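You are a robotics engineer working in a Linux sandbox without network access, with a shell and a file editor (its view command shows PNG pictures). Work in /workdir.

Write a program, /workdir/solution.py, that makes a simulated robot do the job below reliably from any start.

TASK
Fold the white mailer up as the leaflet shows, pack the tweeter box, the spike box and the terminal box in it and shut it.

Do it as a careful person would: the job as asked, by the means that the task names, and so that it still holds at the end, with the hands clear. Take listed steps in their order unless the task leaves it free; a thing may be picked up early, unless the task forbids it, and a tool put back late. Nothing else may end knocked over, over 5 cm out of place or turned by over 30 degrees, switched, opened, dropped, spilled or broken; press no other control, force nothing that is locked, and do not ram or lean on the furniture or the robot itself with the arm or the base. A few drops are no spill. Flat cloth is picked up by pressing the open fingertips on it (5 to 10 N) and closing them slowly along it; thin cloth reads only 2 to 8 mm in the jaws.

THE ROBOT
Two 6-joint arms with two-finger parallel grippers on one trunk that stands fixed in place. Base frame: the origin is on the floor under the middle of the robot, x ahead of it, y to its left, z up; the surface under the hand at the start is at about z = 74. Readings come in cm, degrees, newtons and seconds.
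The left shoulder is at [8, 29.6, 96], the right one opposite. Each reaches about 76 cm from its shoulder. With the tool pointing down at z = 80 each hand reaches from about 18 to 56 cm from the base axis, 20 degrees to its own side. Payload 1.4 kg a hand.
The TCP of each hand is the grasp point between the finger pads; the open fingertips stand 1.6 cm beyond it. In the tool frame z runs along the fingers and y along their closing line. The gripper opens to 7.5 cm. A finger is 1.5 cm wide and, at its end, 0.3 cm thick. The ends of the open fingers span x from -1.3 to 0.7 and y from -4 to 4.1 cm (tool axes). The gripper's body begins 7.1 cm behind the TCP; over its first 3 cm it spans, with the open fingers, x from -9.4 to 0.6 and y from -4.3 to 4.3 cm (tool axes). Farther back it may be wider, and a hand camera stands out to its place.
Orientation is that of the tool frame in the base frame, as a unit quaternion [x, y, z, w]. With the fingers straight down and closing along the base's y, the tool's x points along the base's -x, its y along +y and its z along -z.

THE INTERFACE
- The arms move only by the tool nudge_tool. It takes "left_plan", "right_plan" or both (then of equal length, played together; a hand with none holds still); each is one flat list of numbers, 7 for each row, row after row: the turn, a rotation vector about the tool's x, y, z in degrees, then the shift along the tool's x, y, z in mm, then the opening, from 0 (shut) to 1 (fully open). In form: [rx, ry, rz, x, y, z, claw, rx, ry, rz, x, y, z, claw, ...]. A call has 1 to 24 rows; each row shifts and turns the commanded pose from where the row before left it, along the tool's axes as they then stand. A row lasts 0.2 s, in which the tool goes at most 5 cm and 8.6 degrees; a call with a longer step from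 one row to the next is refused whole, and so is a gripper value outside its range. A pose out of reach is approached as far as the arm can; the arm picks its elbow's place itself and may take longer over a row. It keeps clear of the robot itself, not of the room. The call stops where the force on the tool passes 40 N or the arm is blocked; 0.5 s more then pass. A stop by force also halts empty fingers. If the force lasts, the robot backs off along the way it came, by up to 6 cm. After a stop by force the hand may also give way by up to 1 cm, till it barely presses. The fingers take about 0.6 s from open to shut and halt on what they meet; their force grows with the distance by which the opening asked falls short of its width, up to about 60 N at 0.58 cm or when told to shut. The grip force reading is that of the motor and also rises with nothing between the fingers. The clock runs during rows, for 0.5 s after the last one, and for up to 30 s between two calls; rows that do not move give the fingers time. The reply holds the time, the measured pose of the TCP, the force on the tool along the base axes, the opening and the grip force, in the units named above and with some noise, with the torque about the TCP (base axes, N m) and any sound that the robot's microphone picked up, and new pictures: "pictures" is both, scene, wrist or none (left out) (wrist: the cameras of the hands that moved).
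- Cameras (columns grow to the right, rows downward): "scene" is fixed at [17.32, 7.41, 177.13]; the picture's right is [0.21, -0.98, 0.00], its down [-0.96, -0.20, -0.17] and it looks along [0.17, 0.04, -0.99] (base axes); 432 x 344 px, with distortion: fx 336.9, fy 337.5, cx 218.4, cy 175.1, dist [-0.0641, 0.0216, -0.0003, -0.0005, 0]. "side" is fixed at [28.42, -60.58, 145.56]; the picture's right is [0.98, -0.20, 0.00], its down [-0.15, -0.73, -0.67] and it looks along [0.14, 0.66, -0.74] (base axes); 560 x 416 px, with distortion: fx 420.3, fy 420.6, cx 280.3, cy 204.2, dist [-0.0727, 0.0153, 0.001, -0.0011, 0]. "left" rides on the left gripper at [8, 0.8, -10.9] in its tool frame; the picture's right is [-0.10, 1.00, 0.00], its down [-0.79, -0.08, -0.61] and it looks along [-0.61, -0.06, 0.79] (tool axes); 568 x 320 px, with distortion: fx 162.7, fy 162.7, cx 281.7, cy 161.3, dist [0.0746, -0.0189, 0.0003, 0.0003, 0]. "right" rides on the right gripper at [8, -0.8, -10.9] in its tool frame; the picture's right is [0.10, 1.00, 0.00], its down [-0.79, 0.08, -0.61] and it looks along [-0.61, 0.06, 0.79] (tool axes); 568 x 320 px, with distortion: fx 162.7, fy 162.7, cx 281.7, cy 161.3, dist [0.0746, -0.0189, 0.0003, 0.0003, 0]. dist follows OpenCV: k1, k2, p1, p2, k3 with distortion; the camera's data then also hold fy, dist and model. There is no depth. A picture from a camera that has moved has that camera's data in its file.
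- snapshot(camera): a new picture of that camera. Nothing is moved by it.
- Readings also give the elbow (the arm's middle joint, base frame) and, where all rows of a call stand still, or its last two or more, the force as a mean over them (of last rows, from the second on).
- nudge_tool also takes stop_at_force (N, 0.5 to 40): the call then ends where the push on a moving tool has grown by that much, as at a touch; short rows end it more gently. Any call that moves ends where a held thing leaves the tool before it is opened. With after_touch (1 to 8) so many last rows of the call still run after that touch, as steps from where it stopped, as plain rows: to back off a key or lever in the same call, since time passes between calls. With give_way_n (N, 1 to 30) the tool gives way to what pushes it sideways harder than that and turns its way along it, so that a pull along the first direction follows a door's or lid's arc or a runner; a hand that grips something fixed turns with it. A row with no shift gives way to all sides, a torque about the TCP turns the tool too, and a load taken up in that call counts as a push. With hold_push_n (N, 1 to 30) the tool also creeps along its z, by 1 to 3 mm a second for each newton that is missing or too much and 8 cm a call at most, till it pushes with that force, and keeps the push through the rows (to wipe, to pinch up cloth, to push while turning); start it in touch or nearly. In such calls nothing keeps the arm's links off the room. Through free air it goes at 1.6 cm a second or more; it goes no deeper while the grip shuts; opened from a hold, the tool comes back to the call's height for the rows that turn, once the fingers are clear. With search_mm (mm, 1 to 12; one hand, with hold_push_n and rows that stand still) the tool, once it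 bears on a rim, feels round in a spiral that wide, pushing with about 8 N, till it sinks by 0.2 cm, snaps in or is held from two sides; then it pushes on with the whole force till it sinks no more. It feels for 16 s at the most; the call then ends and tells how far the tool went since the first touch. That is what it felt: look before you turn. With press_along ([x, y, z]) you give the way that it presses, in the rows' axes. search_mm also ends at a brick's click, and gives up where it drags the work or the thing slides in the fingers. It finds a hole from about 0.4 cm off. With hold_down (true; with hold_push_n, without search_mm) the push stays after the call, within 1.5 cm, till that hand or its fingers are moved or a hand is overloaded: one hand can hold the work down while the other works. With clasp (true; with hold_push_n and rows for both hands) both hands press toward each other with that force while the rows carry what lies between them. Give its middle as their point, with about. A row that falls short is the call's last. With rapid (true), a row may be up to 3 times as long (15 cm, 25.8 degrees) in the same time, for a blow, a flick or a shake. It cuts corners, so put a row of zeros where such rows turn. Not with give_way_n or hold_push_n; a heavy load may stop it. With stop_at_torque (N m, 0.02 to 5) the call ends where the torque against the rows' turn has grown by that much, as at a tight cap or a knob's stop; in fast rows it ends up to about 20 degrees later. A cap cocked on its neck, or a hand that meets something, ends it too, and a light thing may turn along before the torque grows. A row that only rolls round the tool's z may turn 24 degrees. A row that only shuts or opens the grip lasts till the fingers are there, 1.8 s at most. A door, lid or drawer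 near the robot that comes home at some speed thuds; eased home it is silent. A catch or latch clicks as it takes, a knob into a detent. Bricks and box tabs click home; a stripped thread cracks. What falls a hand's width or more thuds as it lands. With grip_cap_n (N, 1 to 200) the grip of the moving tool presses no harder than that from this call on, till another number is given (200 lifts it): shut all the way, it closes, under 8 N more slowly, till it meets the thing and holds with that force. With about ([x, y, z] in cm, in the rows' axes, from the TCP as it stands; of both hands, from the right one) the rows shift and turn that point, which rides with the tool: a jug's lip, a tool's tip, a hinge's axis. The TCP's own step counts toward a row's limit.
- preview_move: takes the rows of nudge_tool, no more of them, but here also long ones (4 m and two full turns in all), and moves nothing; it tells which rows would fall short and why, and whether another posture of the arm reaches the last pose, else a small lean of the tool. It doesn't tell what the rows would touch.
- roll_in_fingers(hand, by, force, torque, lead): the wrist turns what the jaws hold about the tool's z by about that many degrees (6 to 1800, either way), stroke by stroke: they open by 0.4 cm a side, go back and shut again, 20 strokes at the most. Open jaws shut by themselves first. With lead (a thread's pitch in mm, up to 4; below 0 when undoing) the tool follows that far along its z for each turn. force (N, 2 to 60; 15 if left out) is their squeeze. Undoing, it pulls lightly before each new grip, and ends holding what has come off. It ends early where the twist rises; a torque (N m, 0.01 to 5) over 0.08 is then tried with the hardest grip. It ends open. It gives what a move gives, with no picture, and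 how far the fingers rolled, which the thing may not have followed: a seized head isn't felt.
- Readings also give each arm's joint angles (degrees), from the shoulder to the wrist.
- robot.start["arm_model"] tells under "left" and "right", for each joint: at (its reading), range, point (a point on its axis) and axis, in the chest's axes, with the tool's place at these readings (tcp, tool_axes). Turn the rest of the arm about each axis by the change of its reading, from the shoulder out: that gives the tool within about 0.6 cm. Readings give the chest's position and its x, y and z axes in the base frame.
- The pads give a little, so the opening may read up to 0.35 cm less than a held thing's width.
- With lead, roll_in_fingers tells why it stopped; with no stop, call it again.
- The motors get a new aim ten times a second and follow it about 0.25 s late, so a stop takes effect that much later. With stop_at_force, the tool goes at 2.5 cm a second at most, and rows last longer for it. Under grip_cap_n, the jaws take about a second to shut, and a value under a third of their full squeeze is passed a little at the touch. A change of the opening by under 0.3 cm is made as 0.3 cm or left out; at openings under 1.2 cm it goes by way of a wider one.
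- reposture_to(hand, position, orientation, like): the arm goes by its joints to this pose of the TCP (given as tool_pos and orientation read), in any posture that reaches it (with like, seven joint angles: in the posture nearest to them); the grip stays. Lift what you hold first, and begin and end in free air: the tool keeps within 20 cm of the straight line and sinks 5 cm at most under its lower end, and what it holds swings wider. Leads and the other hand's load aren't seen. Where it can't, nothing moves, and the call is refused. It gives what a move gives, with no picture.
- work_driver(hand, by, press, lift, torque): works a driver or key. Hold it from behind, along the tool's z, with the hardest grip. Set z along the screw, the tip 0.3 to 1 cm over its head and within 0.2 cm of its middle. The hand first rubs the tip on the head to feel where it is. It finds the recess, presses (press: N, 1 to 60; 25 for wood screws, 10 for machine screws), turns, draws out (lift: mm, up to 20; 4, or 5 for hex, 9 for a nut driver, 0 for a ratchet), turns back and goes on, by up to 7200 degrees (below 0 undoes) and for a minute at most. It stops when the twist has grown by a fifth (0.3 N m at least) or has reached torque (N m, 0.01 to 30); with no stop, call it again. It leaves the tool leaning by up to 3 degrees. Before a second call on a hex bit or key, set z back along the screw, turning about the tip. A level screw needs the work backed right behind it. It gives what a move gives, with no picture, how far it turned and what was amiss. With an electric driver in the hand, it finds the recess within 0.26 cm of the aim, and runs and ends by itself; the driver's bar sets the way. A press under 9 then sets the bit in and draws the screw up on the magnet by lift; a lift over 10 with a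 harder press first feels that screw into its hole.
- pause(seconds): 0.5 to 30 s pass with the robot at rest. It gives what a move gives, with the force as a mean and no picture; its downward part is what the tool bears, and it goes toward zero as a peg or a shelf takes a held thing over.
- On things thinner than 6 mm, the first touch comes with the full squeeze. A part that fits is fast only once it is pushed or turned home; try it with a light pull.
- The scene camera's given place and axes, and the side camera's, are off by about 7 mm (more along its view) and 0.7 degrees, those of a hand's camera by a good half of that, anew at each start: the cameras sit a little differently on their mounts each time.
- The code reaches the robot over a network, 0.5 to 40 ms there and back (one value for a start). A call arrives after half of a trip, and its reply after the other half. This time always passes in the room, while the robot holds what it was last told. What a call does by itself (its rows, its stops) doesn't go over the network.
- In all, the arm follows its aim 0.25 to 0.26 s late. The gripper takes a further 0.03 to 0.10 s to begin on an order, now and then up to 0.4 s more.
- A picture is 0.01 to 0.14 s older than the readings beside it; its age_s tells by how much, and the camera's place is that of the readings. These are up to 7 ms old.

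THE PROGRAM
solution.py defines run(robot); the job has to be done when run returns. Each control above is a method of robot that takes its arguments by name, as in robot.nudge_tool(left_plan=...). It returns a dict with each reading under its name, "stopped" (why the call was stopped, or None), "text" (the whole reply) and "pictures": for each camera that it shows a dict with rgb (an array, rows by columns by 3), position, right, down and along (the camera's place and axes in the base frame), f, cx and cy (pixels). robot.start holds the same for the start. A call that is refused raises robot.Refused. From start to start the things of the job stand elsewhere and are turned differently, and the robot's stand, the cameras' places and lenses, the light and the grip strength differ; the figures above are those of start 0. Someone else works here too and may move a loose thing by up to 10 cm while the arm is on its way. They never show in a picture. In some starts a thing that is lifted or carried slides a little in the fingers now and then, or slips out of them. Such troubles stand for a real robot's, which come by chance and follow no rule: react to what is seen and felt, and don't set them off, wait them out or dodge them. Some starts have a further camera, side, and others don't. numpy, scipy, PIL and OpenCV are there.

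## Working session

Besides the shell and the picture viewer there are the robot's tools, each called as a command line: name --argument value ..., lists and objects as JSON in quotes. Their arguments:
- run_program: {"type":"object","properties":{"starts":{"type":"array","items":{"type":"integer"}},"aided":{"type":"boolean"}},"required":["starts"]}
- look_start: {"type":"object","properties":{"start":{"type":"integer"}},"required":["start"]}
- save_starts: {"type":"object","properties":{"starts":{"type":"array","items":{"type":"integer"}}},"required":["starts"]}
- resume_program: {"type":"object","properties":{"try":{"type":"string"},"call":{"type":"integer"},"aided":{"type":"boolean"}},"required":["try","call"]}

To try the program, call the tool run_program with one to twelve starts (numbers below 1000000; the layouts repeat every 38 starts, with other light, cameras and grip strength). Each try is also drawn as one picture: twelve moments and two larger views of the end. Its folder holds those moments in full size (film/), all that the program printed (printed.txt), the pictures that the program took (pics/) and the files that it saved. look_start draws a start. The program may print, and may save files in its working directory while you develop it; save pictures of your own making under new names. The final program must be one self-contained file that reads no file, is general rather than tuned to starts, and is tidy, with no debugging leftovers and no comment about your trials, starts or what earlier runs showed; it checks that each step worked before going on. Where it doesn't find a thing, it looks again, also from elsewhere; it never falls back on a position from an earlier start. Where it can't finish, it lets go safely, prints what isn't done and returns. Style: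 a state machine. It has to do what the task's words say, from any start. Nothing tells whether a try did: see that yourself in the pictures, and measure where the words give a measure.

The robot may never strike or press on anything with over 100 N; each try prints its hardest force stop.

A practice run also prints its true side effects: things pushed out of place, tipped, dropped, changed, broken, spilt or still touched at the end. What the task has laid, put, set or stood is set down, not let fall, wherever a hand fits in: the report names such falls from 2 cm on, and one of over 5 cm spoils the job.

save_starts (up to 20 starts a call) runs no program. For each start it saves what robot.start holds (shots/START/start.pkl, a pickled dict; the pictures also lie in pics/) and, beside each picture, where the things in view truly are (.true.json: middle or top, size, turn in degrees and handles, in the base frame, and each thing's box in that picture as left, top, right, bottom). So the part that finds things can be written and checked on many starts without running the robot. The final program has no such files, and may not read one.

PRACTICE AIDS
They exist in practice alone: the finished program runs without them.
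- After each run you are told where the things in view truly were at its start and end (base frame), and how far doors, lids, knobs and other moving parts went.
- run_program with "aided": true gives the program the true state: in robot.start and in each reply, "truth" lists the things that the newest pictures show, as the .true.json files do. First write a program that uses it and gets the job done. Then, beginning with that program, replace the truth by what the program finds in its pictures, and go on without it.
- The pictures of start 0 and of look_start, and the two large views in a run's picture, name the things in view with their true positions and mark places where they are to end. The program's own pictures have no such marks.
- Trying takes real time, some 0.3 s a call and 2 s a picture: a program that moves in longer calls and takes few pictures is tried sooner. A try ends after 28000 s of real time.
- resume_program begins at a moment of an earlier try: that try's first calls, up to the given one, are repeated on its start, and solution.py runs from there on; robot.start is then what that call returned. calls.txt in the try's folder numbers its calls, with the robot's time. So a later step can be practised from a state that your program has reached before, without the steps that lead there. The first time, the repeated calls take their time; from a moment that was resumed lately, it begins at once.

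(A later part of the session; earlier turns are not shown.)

```bash
cd /workdir && wc -l src/*.py && cat src/job.py
```

```text
    82 src/calib.py
    71 src/eyes.py
   284 src/fold.py
    69 src/goods.py
   358 src/job.py
   176 src/kin.py
   174 src/lid.py
    62 src/mailer.py
   142 src/outline.py
   209 src/pack.py
    99 src/plan.py
   243 src/rig.py
    54 src/table.py
   214 src/track.py
   107 src/view.py
  2344 total


ANYWHERE = (15, 65), (-30, 35), np.arange(0, 360, 4)
TRAY = grid(np.arange(-8.5, 8.6, 0.5), np.arange(-5, 5.1, 0.5), CARD)
SHUT = 86.5
LOOKOUTS = [ASIDE, gazing(40, 36, 98, 0, 0, 0), gazing(33, 20, 103, 20, 20, 0), gazing(26, 48, 95, -120, 20, 60)]


class GiveUp(Exception):
    """The job cannot be finished."""


def squared_by(side):
    """The folds that a locked side wall holds square."""
    return dict.fromkeys([*(f"{side} {part}" for part in ("outer", "inner", "front ear", "back ear")), *WALLS.values()], 90.0)


class Job:
    """A state machine: after each step the cameras look again, and what they show decides the next state."""
    TRIES = 6

    def __init__(self, robot):
        self.rig = Rig(robot)
        self.eyes = Eyes(self.rig)
        self.plan, self.pose = None, None
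        self.folds, self.expected, self.loose = dict.fromkeys(FOLDS, 0.0), {}, set()
        self.boxes, self.packed, self.held, self.sighted = {}, set(), None, None
        self.felt, self.clicked, self.locked = Counter(), set(), set()
        self.tries, self.troubles = Counter(), 0

    def run(self):
        while state := self.next_state():
            name, *arguments = state
            key = (name, *(a for a in arguments if isinstance(a, (str, int))))
            self.tries[key] += 1
            if self.tries[key] > self.TRIES:
                raise GiveUp(f"{name.replace('_', ' ')} failed again and again")
            self.enter(name, arguments)

    def enter(self, name, arguments):
        try:
            getattr(self, name)(*arguments)
            self.troubles = 0
        except (Trouble, self.rig.robot.Refused) as trouble:
            print(f"{name.replace('_', ' ')}: {trouble}")
            self.troubles += 1
            self.recover()
        if self.plan:
            self.look()

    def next_state(self):
        folds = self.folds
        if not self.plan:
            return ("survey",)
        for name in (n for n in GOODS if n not in self.packed and n not in self.boxes and not self.tries["seek", n]):
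            return ("seek", name)
        if min(folds["front"], folds["back"]) < 72 and not self.locked:
            slack = 2.5 + 0.5 * self.tries["turn_blank",]
            if max(folds["front"], folds["back"]) < 10 and not self.lies_at(self.plan.across, slack, 2.5 * slack):
                return self.clearing("turning") or ("turn_blank",)
            return self.clearing("walls") or (("raise_front",) if folds["front"] < 10 else ("raise_back",) if self.tuck_height() < 1.6
                                              else ("stand_back",) if folds["back"] < 72 else ("stand_front",))
        slack = 1.8 + 0.3 * self.tries["slide",]
        if folds["lid"] < 10 and not self.lies_at(self.plan.facing, slack, 2.2 * slack):
            return self.clearing("sliding") or ("slide",)
        for side in (s for s in HANDS[::-1] if s not in self.locked):
            if self.stands(side):
                return ("press_side", side)
            if min(folds[f"{side} {wall} ear"] for wall in WALLS.values()) < 65:
                return self.clearing("sides") or ("turn_ears", side)
        for side in (s for s in HANDS[::-1] if s not in self.locked):
            return self.clearing("sides") or ("roll_side", side)
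        for name in (n for n in GOODS if n not in self.packed):
            return ("seek", name) if name not in self.boxes else self.clearing("packing") or ("pack", name)
        if folds["lid"] > 61:
            return None if folds["lid"] > SHUT else ("press_shut",)
        if folds["lid"] > 24:
            raise GiveUp("the tuck has come down outside the front wall")
        if folds["tuck"] < 45 and max(folds["left wing"], folds["right wing"]) < 45:
            return ("bend_tuck",)
        for side in HANDS:
            if folds[f"{side} wing"] < 85:
                return ("turn_wing", side)
        return ("shut",)

    # What is known of the table

    def lies_at(self, goal, distance, angle):
        return (np.array(gap(self.pose, goal)) < (distance, angle)).all()

    def tuck_height(self):
        return apply(panel_frames(self.folds)["tuck"], [0, 31.3, 0])[2]

    def stands(self, side):
        return self.folds[f"{side} outer"] > 80

    def bench(self):
        return Bench(self.rig, self.plan.table, placed(self.pose, self.folds), self.boxes, min(self.troubles, 3))

    def clearing(self, stage):
        bench, (now, later) = self.bench(), self.plan.needs(stage, self.pose)
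        for name in self.boxes:
            move = self.tries["park", name] + self.tries["draw", name] < 6 and bench.clearing(name, now, later, stage == "packing")
            if move:
                return move[0], name, move[1:]
        return None

    def look(self):
        """Finds the mailer and the loose boxes anew, if need be with the hands elsewhere."""
        for lookout in [None, REST, *LOOKOUTS[1:3]]:
            if lookout is not None:
                self.look_from(lookout)
            views = self.eyes.look(*self.eyes.fixed, *HANDS)
            if self.follow_mailer(views, self.loose, False) or self.follow_mailer(views, self.loose, True):
                break
        else:
            raise GiveUp("the mailer is not to be seen lying on the table")
        if lookout is not None:
            rest(self.rig, *HANDS)
        for side in self.clicked - self.locked:
            if self.stands(side):
                self.locked.add(side)
                self.loose -= set(squared_by(side))
                self.folds.update(squared_by(side))
        self.clicked = set()
        self.follow_boxes(views)

    def look_from(self, lookout):
        self.rig.travel({hand: inverse(self.rig.work) @ mirrored(lookout, hand) for hand in HANDS}, 0)

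    def follow_mailer(self, views, loose, wide):
        """Takes the mailer's pose and folds from the views; tells whether they show it well enough."""
        views = [view for view in views if view.camera != "side"]
        guess = self.pose if self.loose or self.expected else search_blank(views, *ANYWHERE)
        pose, folds, quality = Tracker(views).track(guess, self.folds, self.expected, loose, wide)
        if quality < 0.13:
            return False
        self.rig.work = self.pose = pose
        self.folds, self.loose, self.expected = folds, self.loose | set(self.expected), {}
        return True

    def glance(self, held):
        """Given the angles at which fingers hold lid and tuck for each way the mailer may have slid, finds its place and the tuck's angle."""
        tracker = Tracker(self.eyes.look("scene", *HANDS))
        pose, guess = tracker.likeliest([(self.pose @ frame(p=slid * Y), {**self.folds, "lid": lid, "tuck": tuck})
                                         for slid, (lid, tuck) in held.items()])
        pose, folds, quality = tracker.track(pose, guess, {}, ("lid", "tuck"), False)
        if quality > 0.13 and abs(folds["tuck"] - guess["tuck"]) < 14:
            self.rig.work = self.pose = pose
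            return folds["tuck"]
        return held[min(held, key=abs)][1] - 2

    def follow_boxes(self, views):
        """Seeks each box that is not packed: in the tray, once that is made, and on the table."""
        bench, table = self.bench(), self.plan.table
        for name in (name for name in GOODS if name not in self.packed and name != self.sighted):
            if len(self.locked) == 2 and spot_box(views, bench.frames, name, apply(self.pose, TRAY))[1] > 0.03:
                self.packed.add(name)
                self.boxes.pop(name, None)
            elif (found := find_box(views, bench.frames, name, CELLS, (table.inside > 0) & (table.room > 0))) is not None:
                self.boxes[name] = bench.laid(name, found)
        self.sighted = None

    def undone(self):
        steps = {"folding the tray": len(self.locked) == 2, **{f"packing the {name}": name in self.packed for name in GOODS},
                 "shutting the lid": self.folds["lid"] > SHUT}
        return [step for step, done in steps.items() if not done]

    def sight_box(self, hand, name):
        """From above a box, looks until it lies still; gives its pose, turned as near as may be to the known one."""
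        known, last = self.boxes[name], None
        for _ in range(5):
            around = known[:3, 3] + grid(np.arange(-12, 12.1, 0.75), np.arange(-12, 12.1, 0.75), 0)
            found = find_box(self.eyes.look(hand), placed(self.pose, self.folds), name, around)
            if found is None:
                del self.boxes[name]
                raise Trouble(f"the {name} is not where it was")
            found = min((found @ frame(turn(Z, a)) for a in like_turns(name)), key=lambda pose: gap(pose, known)[1])
            if last is not None and gap(found, last)[0] < 0.35:
                self.boxes[name] = found
                if gap(found, known)[0] < 2 and gap(found, known)[1] < 12:
                    return found
                self.sighted = name
                break
            last = found
        raise Trouble(f"the {name} has moved")

    def recover(self):
        """Sets down what is held, lets go, and takes both hands up and out of the way."""
        rig = self.rig
        rig.work = np.eye(4)
        try:
            if self.held and holds(rig, *self.held[:2]):
                hand, name, T = self.held
                rig.travel({hand: [shifted(rig.pose(hand), z=3), shifted(T, z=10), shifted(T, z=3)]})
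                set_down(rig, hand, name, T, JAWS)
            self.held = None
            for hand in sorted(HANDS, key=lambda hand: -rig.tip(hand)[2]):
                if gap(rig.pose(hand), mirrored(REST, hand))[0] > 3:
                    with suppress(Trouble):
                        let_go(rig, hand)
            rest(rig, *HANDS)
        except (Trouble, rig.robot.Refused) as trouble:
            print(f"letting go: {trouble}")

    # The states

    def survey(self):
        rig, eyes = self.rig, self.eyes
        rig.travel({hand: mirrored(ASIDE, hand) for hand in HANDS}, 0)
        fixed, close = eyes.look(*eyes.fixed), []
        blank = search_blank(fixed, *ANYWHERE)
        blank = fit_mailer(fixed[:1], blank, {}, {}, (8, 4, 3))[0]
        for T in CALIBRATION_POSES:
            rig.travel({hand: mirrored(T, hand) for hand in HANDS})
            close += eyes.look(*HANDS)
        rest(rig, *HANDS)
        self.pose = eyes.calibrate(close, fixed, blank)
        self.plan = Plan(Table(fixed + close, self.pose))
        self.follow_boxes(fixed + close)

    def seek(self, name):
        for T in LOOKOUTS:
            self.look_from(T)
            self.follow_boxes(self.eyes.look(*self.eyes.fixed, *HANDS))
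            if name in self.boxes:
                self.tries["seek", name] = 0
                break
        rest(self.rig, *HANDS)

    def pick_up(self, hand, name, grip):
        self.rig.work = np.eye(4)
        self.rig.travel({hand: way_down(self.rig, hand, self.boxes[name] @ grip)}, JAWS)
        T = self.sight_box(hand, name) @ grip
        self.held = hand, name, T
        return take(self.rig, hand, name, T)

    def park(self, name, move):
        hand, grip, put = move
        put = shifted(put, z=self.pick_up(hand, name, grip))
        self.rig.travel({hand: self.bench().carrying(hand, self.held[2], put)})
        set_down(self.rig, hand, name, put, JAWS)
        self.held, self.boxes[name] = None, put @ inverse(grip)
        lift_off(self.rig, hand, 6)
        rest(self.rig, hand)

    def draw(self, name, move):
        self.rig.work = np.eye(4)
        hand, way = move
        del self.boxes[name]
        slide_fingers(self.rig, {hand: (way, [0 * Z] * len(way))})

    def turn_blank(self):
        self.rig.work = np.eye(4)
        slide_fingers(self.rig, squeezing(self.bench(), self.plan.drags(self.pose)))

    def raise_front(self):
        self.expected = {"front": 18}
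        self.felt["front"] = pry_front(self.rig)

    def raise_back(self):
        self.expected = {"back": 5, "lid": 10}
        self.felt["back"] = pry_back(self.rig)

    def stand_back(self):
        self.expected = {"back": 85, "lid": -17}
        fold_back(self.rig, self.felt["back"], self.folds["back"] > 45)
        self.folds.update({f"{side} back ear": -36.0 for side in SIDES})

    def stand_front(self):
        self.expected = {"front": 88}
        fold_front(self.rig, self.felt["front"])
        self.folds.update({f"{side} front ear": -36.0 for side in SIDES})

    def slide(self):
        self.loose |= {name for name in FOLDS if name.endswith("ear") and name.split()[0] not in self.locked}
        slide_by_front_wall(self.rig, self.folds["front"], self.plan.facing)
        self.pose = self.plan.facing

    def turn_ears(self, side):
        hold_for_side(self.rig, SIDES[side], 1)
        for e, wall in WALLS.items():
            if self.folds[f"{side} {wall} ear"] < 65:
                self.expected[f"{side} {wall} ear"] = 88
                fold_ear(self.rig, SIDES[side], e)
        rest(self.rig, side)
        leave_the_tray(self.rig, SIDES[side])

    def roll_side(self, side):
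        rig, s, inner = self.rig, SIDES[side], f"{side} inner"
        hold_for_side(rig, s)
        if self.folds[inner] < 6:
            self.expected = {inner: 12}
            self.felt[side] = pry_side(rig, s)
            rest(rig, side)
            self.follow_mailer(self.eyes.look("scene", side), (), False)
        if self.folds[inner] >= 6:
            self.expected = squared_by(side)
            with self.listening(side):
                roll_side(rig, s, self.felt[side], self.folds[f"{side} outer"] > 30)
                lock_side(rig, s, self.felt[side])
        leave_the_tray(rig, s)

    def press_side(self, side):
        rig, s = self.rig, SIDES[side]
        hold_for_side(rig, s)
        with self.listening(side):
            straddle_side(rig, s)
            lock_side(rig, s, self.felt[side])
        if self.tries["press_side", side] > 1:
            self.clicked.add(side)
        leave_the_tray(rig, s)

    @contextmanager
    def listening(self, side):
        clicks = self.rig.clicks
        try:
            yield
        finally:
            if self.rig.clicks > clicks:
                self.clicked.add(side)

    def pack(self, name):
        rig, choice = self.rig, self.bench().packing_grip(name, self.boxes[name])
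        if not choice:
            raise Trouble(f"no hand can take the {name}")
        hand, grip = choice
        high, lean = self.pick_up(hand, name, grip), math.degrees(math.acos(-grip[2, 2]))
        rig.travel({hand: self.bench().carrying(hand, self.held[2], self.pose @ shifted(beside_the_tray(SIDES[hand], lean), z=-3))})
        rig.work = self.pose
        put_in_the_tray(rig, hand, name, lean, high)
        self.held = None

    def bend_tuck(self):
        self.expected = {"tuck": 56}
        crease_tuck(self.rig, 1, self.folds["lid"])

    def turn_wing(self, side):
        self.expected = {f"{side} wing": 95, "lid": -13}
        fold_wing(self.rig, SIDES[side], self.folds["lid"])

    def shut(self):
        self.expected = {"lid": 91, "tuck": 88}
        shut_lid(self.rig, 1, self.folds["lid"], self.folds["tuck"], self.glance)

    def press_shut(self):
        self.expected = {"lid": 91, "tuck": 88}
        press_lid(self.rig, 1, self.folds["lid"])


def run(robot):
    job = Job(robot)
    try:
        job.run()
        print("The mailer is folded, packed and shut.")
    except GiveUp as reason:
        job.recover()
        print(f"Stopped, because {reason}. Not done: {', '.join(job.undone())}.")
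```

```bash
cd /workdir && cat src/lid.py && cat exp/harness.py && cat tmp/sh.sh tmp/last.sh dev.sh o.sh mk.sh
```

```text
ON_THE_GOODS = 2.1
TUCKED_IN = 113
LID_HINGE = np.array([5.9, 7.47])


def lid_frames(lid, tuck=0.0):
    return panel_frames({"back": 90, "lid": lid, "tuck": tuck})


def side_on(s, lean):
    """Fingers that reach in from side s along a flap's faces, in the axes of the flat blank."""
    return aimed(np.dot(cos_sin(lean), [-Y, -s * X]), s * X - Y)


def crease_tuck(rig, s, lid, top=113):
    """While the other hand holds the packed tray down, takes the tuck by its faces and bends it over; the lid keeps its place."""
    hand, holder, upright = HAND_AT[s], HAND_AT[-s], -16
    R = turn(X, 16) @ aimed(leaning(s * X, 25), -s * X)
    way = [standing([-s * 13, -3.5, 13], R), standing([-s * 3, -2, 10], R)]

    def grip(lid_angle, tuck=0.0, back=0.0):
        return lid_frames(lid_angle, tuck)["tuck"] @ tip_at([s * (4.5 + back), 26.5, CARD / 2], side_on(s, 68))

    def bent(lid_angle, tuck, down=3.0, ahead=-1.7):
        F, T = lid_frames(lid_angle)["lid"], grip(lid_angle, tuck)
        on_crease = apply(inverse(T), apply(F, [s * 4.5, 24.66, 0]))
        return shifted(rig.pushing(hand, T, F[:3, :3] @ [0, -down, ahead], on_crease), *lag)

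    hold_base(rig, holder, -s, -0.4, R, -16 * Z, way, ON_THE_GOODS)
    rig.travel({hand: [grip(lid, back=16), grip(lid, back=8)]}, 5)
    rig.move({hand: grip(lid)}, step=2)
    rig.settle(hand, grip(lid), 2, 0.3)
    lag = rig.lag(hand)
    rig.move({hand: [0] * 2}, grip_cap_n=200)
    rig.move({hand: [bent(lid, 0, 2, 0)] + [bent(lid + (upright - lid) * a / 60, a) for a in range(10, 61, 10)]}, step=1.5)
    rig.move({hand: [bent(upright, a) for a in range(70, 101, 10)]}, step=1.5)
    _, y, z = apply(rig.pose(hand) @ inverse(grip(0)), [0, 5.9, 18.9])
    yielded = np.clip(math.degrees(math.atan2(5.9 - y, z - 7.47)) - upright, -5, 15)
    rig.move({hand: bent(upright, top + yielded)}, step=1.5)
    rig.move({hand: [bent(upright, 90, 2, -1), bent(upright, 75, 1, -0.5), bent(upright, 63, 0, 0)]}, step=1.5)
    rig.move({hand: [3, 3, shifted(rig.aim(hand), x=s * 10)]}, step=2)
    rest(rig, hand, by_way_of=[shifted(rig.aim(hand), x=s * 8, y=-3)])
    rig.move({holder: [rig.pose(holder), *way[::-1]]}, step=2.5)
    rest(rig, holder)


def onto_the_goods(s):
    """A way for the hand of side s under the tuck and down on the middle box."""
    def leant(lean, x, y, z):
        return standing([s * (1.2 + x), y, ON_THE_GOODS + z], turn(Y, s * 8) @ aimed(leaning(Y, lean), -Y))

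    return [leant(30, 16, -3.8, 7.9), leant(30, 0, -3.8, 6.7), leant(35, 0, -1.6, 3.4), leant(39.5, 0, 0.5, 0)]


def fold_wing(rig, s, lid):
    """While the other hand holds the packed tray down, sweeps a wing round and pinches it against the lid."""
    hand, holder = HAND_AT[s], HAND_AT[-s]
    F, R = lid_frames(lid + 9)["lid"], side_on(s, 78)

    def key(out, front, back, push=0.0):
        opening = max(0, front - back)
        T = F @ tip_at([s * (9.22 + out), 18.8, CARD / 2 + front - opening / 2], R)
        return rig.pushing(hand, T, F[:3, :3] @ unit([-s * front, 0, out]) * push), opening

    *way, held = onto_the_goods(-s)
    rig.travel({holder: way}, 0)
    hold(rig, holder, held, -15 * Z)
    before = key(3.6, -4, 0)[0]
    rig.travel({hand: [shifted(before, x=s * 9, y=-8), shifted(before, x=s * 7)]}, 0)
    rig.move({hand: before}, step=2)
    rig.move({hand: [key(3.6, 0, 0, 1), key(3.3, 2.2, -1, 2), key(2.4, 3.5, -2.5, 2), key(0.8, 3.9, -3, 2), key(-1, 3.5, -3, 2),
                     key(-2.3, 2.4, -2, 2), key(-3.1, 1.2, -1, 1), key(-3.4, 0.5, -0.5), key(-3.4, 0.5, -0.5)]}, step=1.2, grip_cap_n=200)
    rig.call("pause", seconds=1)
    rig.move({hand: [key(-3, 1.2, -1.5), key(-2, 2.6, -2), key(1, 3, -2.5), key(9, 3, -2.5)]}, step=1.5)
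    rig.move({holder: [rig.pose(holder)] + [shifted(T, z=0.6) for T in way[::-1]]}, step=2.5)
    rest(rig, *HANDS)


def astride(s, lid, tuck, on_tuck, on_lid=None, tilt=None, opening=None):
    """Pose and opening with one fingertip on the tuck and the other on the lid, so far from their crease, or level with it."""
    F = lid_frames(lid, tuck)
    front = apply(F["tuck"], [s * 1.5, 24.66 + on_tuck, 0])
    back = None if on_lid is None else apply(F["lid"], [s * 1.5, 24.66 - on_lid, 0])
    if tilt is not None:
        across = np.array([0, *cos_sin(tilt)]) * opening
        front, back = (front, front + across) if back is None else (back - across, back)
    line, lean = back - front, np.interp(lid, [0, 41], [40, 15])
    return tip_at((front + back) / 2, turn(line, s * lean) @ aimed(np.cross(line, X), s * X), (0.3, 0)), np.linalg.norm(line)


def between_the_fingers(T, opening):
    """For a hand astride lid and tuck: the angles of both, and how far from the tuck the rear fingertip lies on the lid."""
    def bearing(offset):
        return math.degrees(math.atan2(-offset[0], offset[1]) + CARD / 2 / np.linalg.norm(offset))

    front, back = sorted((apply(T, [0.3, k * opening / 2, TIP])[1:] for k in (-1, 1)), key=lambda tip: tip[0])
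    lid = bearing(back - LID_HINGE)
    crease = apply(lid_frames(lid)["lid"], [0, 24.66, CARD / 2])[1:]
    return lid, bearing(front - crease) - lid, np.clip(np.linalg.norm(back - crease), 4, 6)


def behind_the_tray(s):
    """A way for the hand of side s to where its fingers brace the back wall."""
    return [tip_at([s * x, y, z], turn(Y, -s * 25) @ side_on(s, lean), (0.6, 0))
            for x, y, z, lean in ((16, 3, 12, 95), (13, 7.3, 5, 92), (8, 7.3, 4.5, 86), (1.5, 7.2, 4.5, 82), (1.5, 6.0, 4.5, 82))]


def shut_lid(rig, s, lid, tuck, glance):
    """While the other hand braces the tray, brings the lid down between two fingers that keep the tuck bent in,
    steers the tuck behind the front wall and presses.

    Where the tuck is not bent far enough, or comes to stand on the wall, the fingers pinch it farther in."""
    hand, holder, lag = HAND_AT[s], HAND_AT[-s], np.zeros(3)

    def follow(*keys, press=0.0):
        way = [astride(s, *key) for key in keys]
        rig.move({hand: [(shifted(rig.pushing(hand, T, -press * (Z + 0.2 * Y)), *lag), opening) for T, opening in way]}, step=1.2)

    def felt(slid=0.0):
        return between_the_fingers(shifted(rig.pose(hand), y=-slid), rig.arms[hand].opening)

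    astraddle = [(lid, tuck, 4.6, None, 5, JAWS), (lid + 6, (tuck + 103) / 2, 4.9, None, -2, JAWS), (lid + 9, 103, 5, None, -8, JAWS)]
    forward = [(5, 110, 4.8, 2.5), (18, 114, 4.8, 3.9), (30, 117, 4.8, 5.1), (41, 117, 4.7, 5.9)]
    behind = shifted(astride(s, *astraddle[0])[0], y=1.5, z=0.7)
    *way, braced = behind_the_tray(-s)
    rig.travel({holder: way}, 0)
    rig.move({holder: braced}, step=0.6)
    rig.settle(holder, braced, 1, 0.15, Y)
    rig.travel({hand: [shifted(behind, x=s * 14, y=-3, z=2), shifted(behind, x=s * 3, z=1)]}, JAWS)
    rig.settle(hand, behind, 1, 0.3)
    follow(*astraddle)
    lag = np.array([0.2, 0.1, -1.0])
    follow(*forward)
    if np.linalg.norm(rig.lag(hand)) > 2.8:
        follow(*(astraddle + forward)[::-1])
        lift_off(rig, hand, 6)
        raise Trouble("the fingers have missed the tuck")
    for press in (3, 4, 5, 7, 10):
        if felt()[0] < 59:
            for _ in range(3):
                short = TUCKED_IN - glance({slid: felt(slid)[:2] for slid in np.arange(-1, 2.5, 0.1)})
                lag, (lid, tuck, on_lid) = np.clip(rig.lag(hand), -1.2, [0.4, 1.6, 0.4]), felt()
                bend = np.clip(tuck + short, 108, 126)
                if short < 4.5:
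                    break
                follow((min(lid, 48) - 2, bend, 0.77 * on_lid, on_lid), press=-1)
            on_lid = felt()[2]
            follow((55, bend, 0.7 * on_lid, on_lid), (63, bend - 8, 0.57 * on_lid, on_lid))
        follow((72, 100, 2.6, felt()[2]), press=press)
        if felt()[0] > 70:
            break
        lag[1] -= 0.3
    lag[1] = 0
    follow((73, 100, 4, 6, 2, 6.6), (76, 100, 4, 6, -10, JAWS), press=3)
    follow((82, 90, 4, 5.7, -12, JAWS), (90, 90, 4, 5.5, -12, JAWS), press=3)
    follow((90, 90, 4, 5.5, -12, JAWS), press=14)
    rig.call("pause", seconds=2)
    lift_off(rig, hand, 10)
    rest(rig, hand, by_way_of=[shifted(rig.aim(hand), x=s * 14, z=2)])
    rest(rig, holder, by_way_of=way[::-1])


def press_lid(rig, s, lid):
    """Presses a lid that stands ajar home by its front edge."""
    hand, R = HAND_AT[s], aimed(leaning(-s * X, 10), s * X)
    ajar, home = (standing(apply(lid_frames(angle)["lid"], [0, 23, 0]), R) for angle in (lid, 90))
    rig.travel({hand: [shifted(ajar, x=s * 14, z=8), shifted(ajar, z=4)]}, 0)
    rig.move({hand: ajar}, step=1.5)
    rig.move({hand: rig.pushing(hand, home, -22 * Z)}, step=0.8)
    rig.call("pause", seconds=2)
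    lift_off(rig, hand, 8)
    rest(rig, hand, by_way_of=[shifted(rig.aim(hand), x=s * 14, z=2)])


import pickle, os, sys, time, io, glob, traceback
np.set_printoptions(precision=2, suppress=True, linewidth=170)
import builtins
say = builtins.print
def print(*a, file=None, **k):
    if file: return say(*a, file=file)
    with open('out.txt', 'a') as f: say(*a, file=f)
SHORT = lambda n: n[13:].replace(' wall top', ' top').replace('lid wing', 'wing').replace(' wall', '').replace(' flap', '')
TINY = lambda n: n.replace('left ', 'L').replace('right ', 'R').replace(' ear', 'E').replace('front', 'f').replace('back', 'b') if ' ' in n else n
def truth_pose(T):
    A = [(0, 0)]; B = [T['']['centre'][:2]]
    for n in ('front', 'back', 'left outer', 'right outer'):
        if n in T: A.append(PANELS[n][1]); B.append(T[n]['pivot'][:2])
    A = np.array(A, float); B = np.array(B); a = A - A.mean(0); c = B - B.mean(0)
    th = np.degrees(np.arctan2((a[:, 0] * c[:, 1] - a[:, 1] * c[:, 0]).sum(), (a * c).sum())) if len(A) > 2 else T['']['yaw']
    R = turn(Z, th); return frame(R, np.r_[B.mean(0) - R[:2, :2] @ A.mean(0), 74])
def true_now(job, *cams):
    job.rig.truth = {}
    for c in cams or ('scene',): job.rig.call('snapshot', camera=c)
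    T = {SHORT(n): t for n, t in job.rig.truth.items() if n.startswith('white mailer')}
    return job.G @ truth_pose(T), {n: t['now'] for n, t in T.items() if 'now' in t}
def xyz(T): return '(%.1f %.1f %.0f)' % (T[0, 3], T[1, 3], yaw_of(T))
class DevRig(Rig):
    n = 0; t = 0
    def call(s, control, **a):
        r = Rig.call(s, control, **a); s.n += control != 'preview_move' or COUNT_PREVIEWS; s.t = r.get('time_s', s.t)
        if control == 'snapshot':
            s.pics = getattr(s, 'pics', 0) + 1
            for t in r.get('truth') or (): s.truth[t['name']] = t
        if control == 'nudge_tool':
            for l in r['text'].split('\n'):
                if not re.match(r"(time_s|stops so|chest|(left|right)(_| joints allow))", l) or "click" in l: print('  >>%d' % s.n, re.sub(r'approached as far as the arm can|\(1 is at the shoulder\)|\(the readings are.*|; the commanded.*|stopped in |the force on the tool passed its limit at | hand\b|heard: ', '', l)[:130])
        if control == 'preview_move': return r
        with open('log.txt', 'a') as f:
            print(s.n, '%.1f' % s.t, control, {k: v for k, v in a.items() if not k.endswith('_plan')} or '', *('%s tip %s z %s aim %s F %s g %.1f |' % (h[0], s.tip(h).round(1), np.degrees(np.arcsin(s.pose(h)[:2, 2])).round(0), apply(s.aim(h), [0, 0, TIP]).round(1), s.force(h).round(0), s.arms[h].opening) for h in HANDS if h + '_plan' in a), s.watch() if WATCH and control == 'nudge_tool' else '', file=f)
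        return r
    def watch(s):
        T = {}
        for c in WATCH_CAMS:
            s.n += 1
            for t in s.robot.snapshot(camera=c).get('truth') or ():
                if t['name'].startswith('white mailer'): T[SHORT(t['name'])] = t
        o = ' '.join('%s=%.0f' % (TINY(n), T[n]['now']) if n in T else '?' for n in WATCH)
        if '' in T:
            M = inverse(s.work) @ s.G @ truth_pose(T)
            if gap(M, np.eye(4))[0] > .25 or gap(M, np.eye(4))[1] > 1: o += ' M' + xyz(M)
            if T['']['centre'][2] > 74.4: o += ' up%.1f' % (T['']['centre'][2] - 74.15)
        return o
class Pickler(pickle.Pickler):
    def persistent_id(s, o):
        if o is s.robot: return 'robot'
        if isinstance(o, type) and globals().get(o.__name__) is o and o.__module__ == Job.__module__: return o.__name__
class Unpickler(pickle.Unpickler):
    def persistent_load(s, i): return s.robot if i == 'robot' else globals()[i]
def packed_view(v): return {**v.__dict__, 'rgb': cv2.imencode('.png', (v.rgb - 4).astype(np.uint8))[1]}
class DevJob(Job):
    TRIES = 3; G = None; looks = 0; shown = {}
    def __init__(s, robot):
        Job.__init__(s, robot); s.rig.__class__ = DevRig; s.rig.truth = {}
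        if HIDE_SIDE and int(robot.start['left_tool_pos'][0] * 100) % 2: s.eyes.fixed.pop('side', None)
    def enter(s, name, args):
        for A in s.rig.arms.values(): A.errors.views = []
        with open('ck_%d.pkl' % s.rig.n, 'wb') as f: p = Pickler(f); p.robot = s.rig.robot; p.dump(s)
        s.state = name
        print('#%d %s %s' % (s.rig.n, name, ' '.join(a.split()[0] for a in args if isinstance(a, str))), args[1][0] + ' ' + xyz(args[1][2] @ inverse(args[1][1])) if name == 'park' else '', flush=True)
        if name in STOP_AT or s.rig.n > LAST_CALL: raise GiveUp('stop')
        Job.enter(s, name, args)
    def survey(s):
        Job.survey(s); t = s.plan.table; print('   table', t.front, t.right, t.left, xyz(s.plan.across), xyz(s.pose), list(s.eyes.fixed))
    def look(s):
        s.rig.truth = {}; old = dict(s.boxes); was = set(s.packed); Job.look(s); o = ''
        for n in GOODS:
            t = s.rig.truth.get(n)
            if t and s.G is not None:
                P = s.G @ level(*t['centre'][:2], t['yaw'])
                if n in s.packed:
                    if n not in was: o += ' %s in %s z%.1f' % (n[:2], xyz(inverse(s.pose) @ P), t['centre'][2] - 74)
                elif n not in s.boxes or gap(P, s.boxes[n])[0] > 1: o += ' %s MISSEEN %s true %s' % (n[:2], xyz(s.boxes[n]) if n in s.boxes else None, xyz(P))
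            if n in s.boxes and (n not in old or gap(old[n], s.boxes[n])[0] > 1.2): o += ' %s now %s' % (n[:2], xyz(s.boxes[n]))
        o += ''.join(' %s packed' % n[:2] for n in s.packed - was if n not in s.rig.truth)
        if o: print('  ', o)
    def glance(s, held):
        s.rig.truth = {}; seen = []; look = s.eyes.look
        s.eyes.look = lambda *c: seen.extend(look(*c)) or seen
        lid, tuck = list(held.values())[10]; before = s.pose
        try: got = Job.glance(s, held)
        finally: del s.eyes.look
        T = {SHORT(n): t for n, t in s.rig.truth.items() if n.startswith('white mailer')}; true = {n: t['now'] for n, t in T.items() if 'now' in t}
        M = s.G @ truth_pose(T) if '' in T else None
        pickle.dump(dict(views=[packed_view(v) for v in seen], pose=before, folds=s.folds, loose=set(), expected={'lid': lid, 'tuck': tuck}, state='glance', M=M, true=true, hand=s.rig.pose('right'), opening=s.rig.arms['right'].opening), open('glance_%03d.pkl' % s.rig.n, 'wb'))
        edge = lambda l, t: apply(lid_frames(l, t)['tuck'], [0, 31.3, 0])[1]
        print('   G%s %.0f(%.0f)' % ('?' if s.pose is before else '%.1f' % (inverse(before) @ s.pose)[1, 3], got, tuck) + ('/%.0f,%.0f' % (true['lid'], true['tuck']) if 'lid' in true and 'tuck' in true else ''))
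        return got
    def follow_mailer(s, views, loose, wide):
        T = {SHORT(n): t for n, t in s.rig.truth.items() if n.startswith('white mailer')}; M = None
        true = {n: t['now'] for n, t in T.items() if 'now' in t}
        for n in [n for n in true if 'inner' in n]:
            if n[:-5] + 'top' in true: true[n] = (true[n] + true[n[:-5] + 'top']) / 2
            else: del true[n]
        if '' in T:
            M = truth_pose(T)
            if s.G is None: s.rig.G = s.G = s.pose @ inverse(M)
            M = s.G @ M
        if not wide: pickle.dump(dict(views=[packed_view(v) for v in views], pose=s.pose, folds=s.folds, loose=set(loose), expected=s.expected, state=s.state, M=M, true=true, locked=set(s.locked)), open('look_%03d.pkl' % s.rig.n, 'wb'))
        before = s.pose
        if not Job.follow_mailer(s, views, loose, wide): print('  NOT SEEN', wide); return False
        new = {n: a for n, a in s.folds.items() if abs(a - s.shown.get(n, 0)) > 3.5}; s.shown = {**s.shown, **new}
        o = ' '.join('%s=%.0f' % (TINY(n), a) for n, a in new.items())
        if gap(before, s.pose)[0] > .5 or gap(before, s.pose)[1] > 1.5: o += ' moved ' + (xyz(inverse(before) @ s.pose) if gap(before, s.pose)[1] < 10 else 'to ' + xyz(s.pose))
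        if M is not None:
            if gap(M, s.pose)[0] > .45 or gap(M, s.pose)[1] > 1.3: o += ' POSE ERR ' + xyz(inverse(M) @ s.pose)
            o += ''.join(' ERR %s %.0f/%.0f' % (TINY(n), s.folds[n], true[n]) for n in s.loose if n in true and abs(s.folds[n] - true[n]) > 9)
        if o: print('    ', o)
        return True
def run(robot):
    t0 = time.time()
    if RESUME:
        with open(glob.glob('/workdir/runs/%s/ck_%d.pkl' % RESUME)[0], 'rb') as f: u = Unpickler(f); u.robot = robot; job = u.load()
        job.tries = Counter(); job.rig.G = job.G
        for A in job.rig.arms.values():
            if not hasattr(A, 'lead'): A.command, A.lead, A.lost = A.aim, np.zeros(6), True
        if not hasattr(job, 'expected'):
            job.folds = {n: job.folds[n] for n in FOLDS}; job.expected = {}; job.packed = set(job.packed); job.clicked = set(); job.troubles = job.rig.clicks = 0
            job.loose = {n for n in FOLDS if abs(job.folds[n]) > 3 and not (n.split()[0] in job.locked and 'wing' not in n)}
        PREPARE(job)
    else: job = DevJob(robot)
    try: MAIN(job); print('DONE'); say('DONE')
    except GiveUp as e: print('GIVE UP', e); say('GIVE UP', e)
    print('t=%.0f real %.0f' % (job.rig.t, time.time() - t0))
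HIDE_SIDE = False; WATCH = (); WATCH_CAMS = ('scene',); COUNT_PREVIEWS = True; RESUME = None; STOP_AT = (); LAST_CALL = 1200; PREPARE = lambda job: None; MAIN = lambda job: job.run()
#!/bin/bash
# sh.sh RUN CALL dy [extra]
cd /workdir; ./dev.sh "RESUME=('$1',$2); WATCH=('lid','tuck'); WATCH_CAMS=('scene','left')
$4
def MAIN(job):
    job.rig.work=job.pose=job.rig.work@frame(p=[0,$3,0]); job.run()"
#!/bin/bash
cd /workdir; tmp/lg.sh $(ls runs | tail -1) ${1:-0} ${2:-9999} | grep -v reposture | cut -c1-140
#!/bin/bash
# dev.sh ['python settings']
cd /workdir; (cd src; cat kin.py calib.py mailer.py view.py outline.py $(ls track.py 2>/dev/null) rig.py eyes.py table.py goods.py fold.py lid.py plan.py pack.py job.py; cat ../exp/harness.py; echo "$1") > solution.py; python3 -m py_compile solution.py; python3 -m pyflakes solution.py 2>/dev/null | head
#!/bin/bash
# o.sh [RUN] [full]: out.txt of the newest (or given) run, all starts; routine lines are left out unless full
r=${1:-$(ls /workdir/runs | tail -1 | cut -c1-3)}
for d in /workdir/runs/$r*; do echo "== $(basename $d)"; python3 - $d/out.txt $2 <<'P'
import sys,re
t=open(sys.argv[1]).read()
t=re.sub(r' out of reach,\s*: row [\d, ]+\(row \d+: ',' OOR ',t); t=re.sub(r'the arm |cm and |\.0 degrees\)?|degrees\)?','',t)
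t=re.sub(r' +',' ',t.replace('\n',' '))
if len(sys.argv)<3:
    t=re.sub(r' ERR [LR]inner 1?\d/-?0| >>\d+ row 1[12] \(\w+\): the held thing left the tool| [LR]inner=(9|1[0-3])\b| [LR][fb]E=(-\d+|8[4-9]|9[0-6])\b| [LR]outer=(8[6-9]|9[0-2])| [LR]inner=(8[5-9]|9[0-6])| back=8\d| lid=-(1\d|2[0-3])\b| front=(8[3-9]|9[0-2])','',t)
    t=re.sub(r' >>\d+ click, click',' C',t); t=t.replace("would meet the robot's body; short by",'body').replace('the held thing left the tool','SLIP').replace(" ['scene', 'side']",'').replace('turn_','').replace('raise_','r').replace('stand_','s').replace('roll_side','roll')
    t=re.sub(r' (sp|te|tw) in \((\S+) (\S+) \S+\) z1\.[0-2]',r' \2,\3',t).replace(' right',' R').replace(' left',' L')
print(t)
P
done
#!/bin/bash
cd /workdir; cat "$@" > solution.py; python3 -m py_compile solution.py
```

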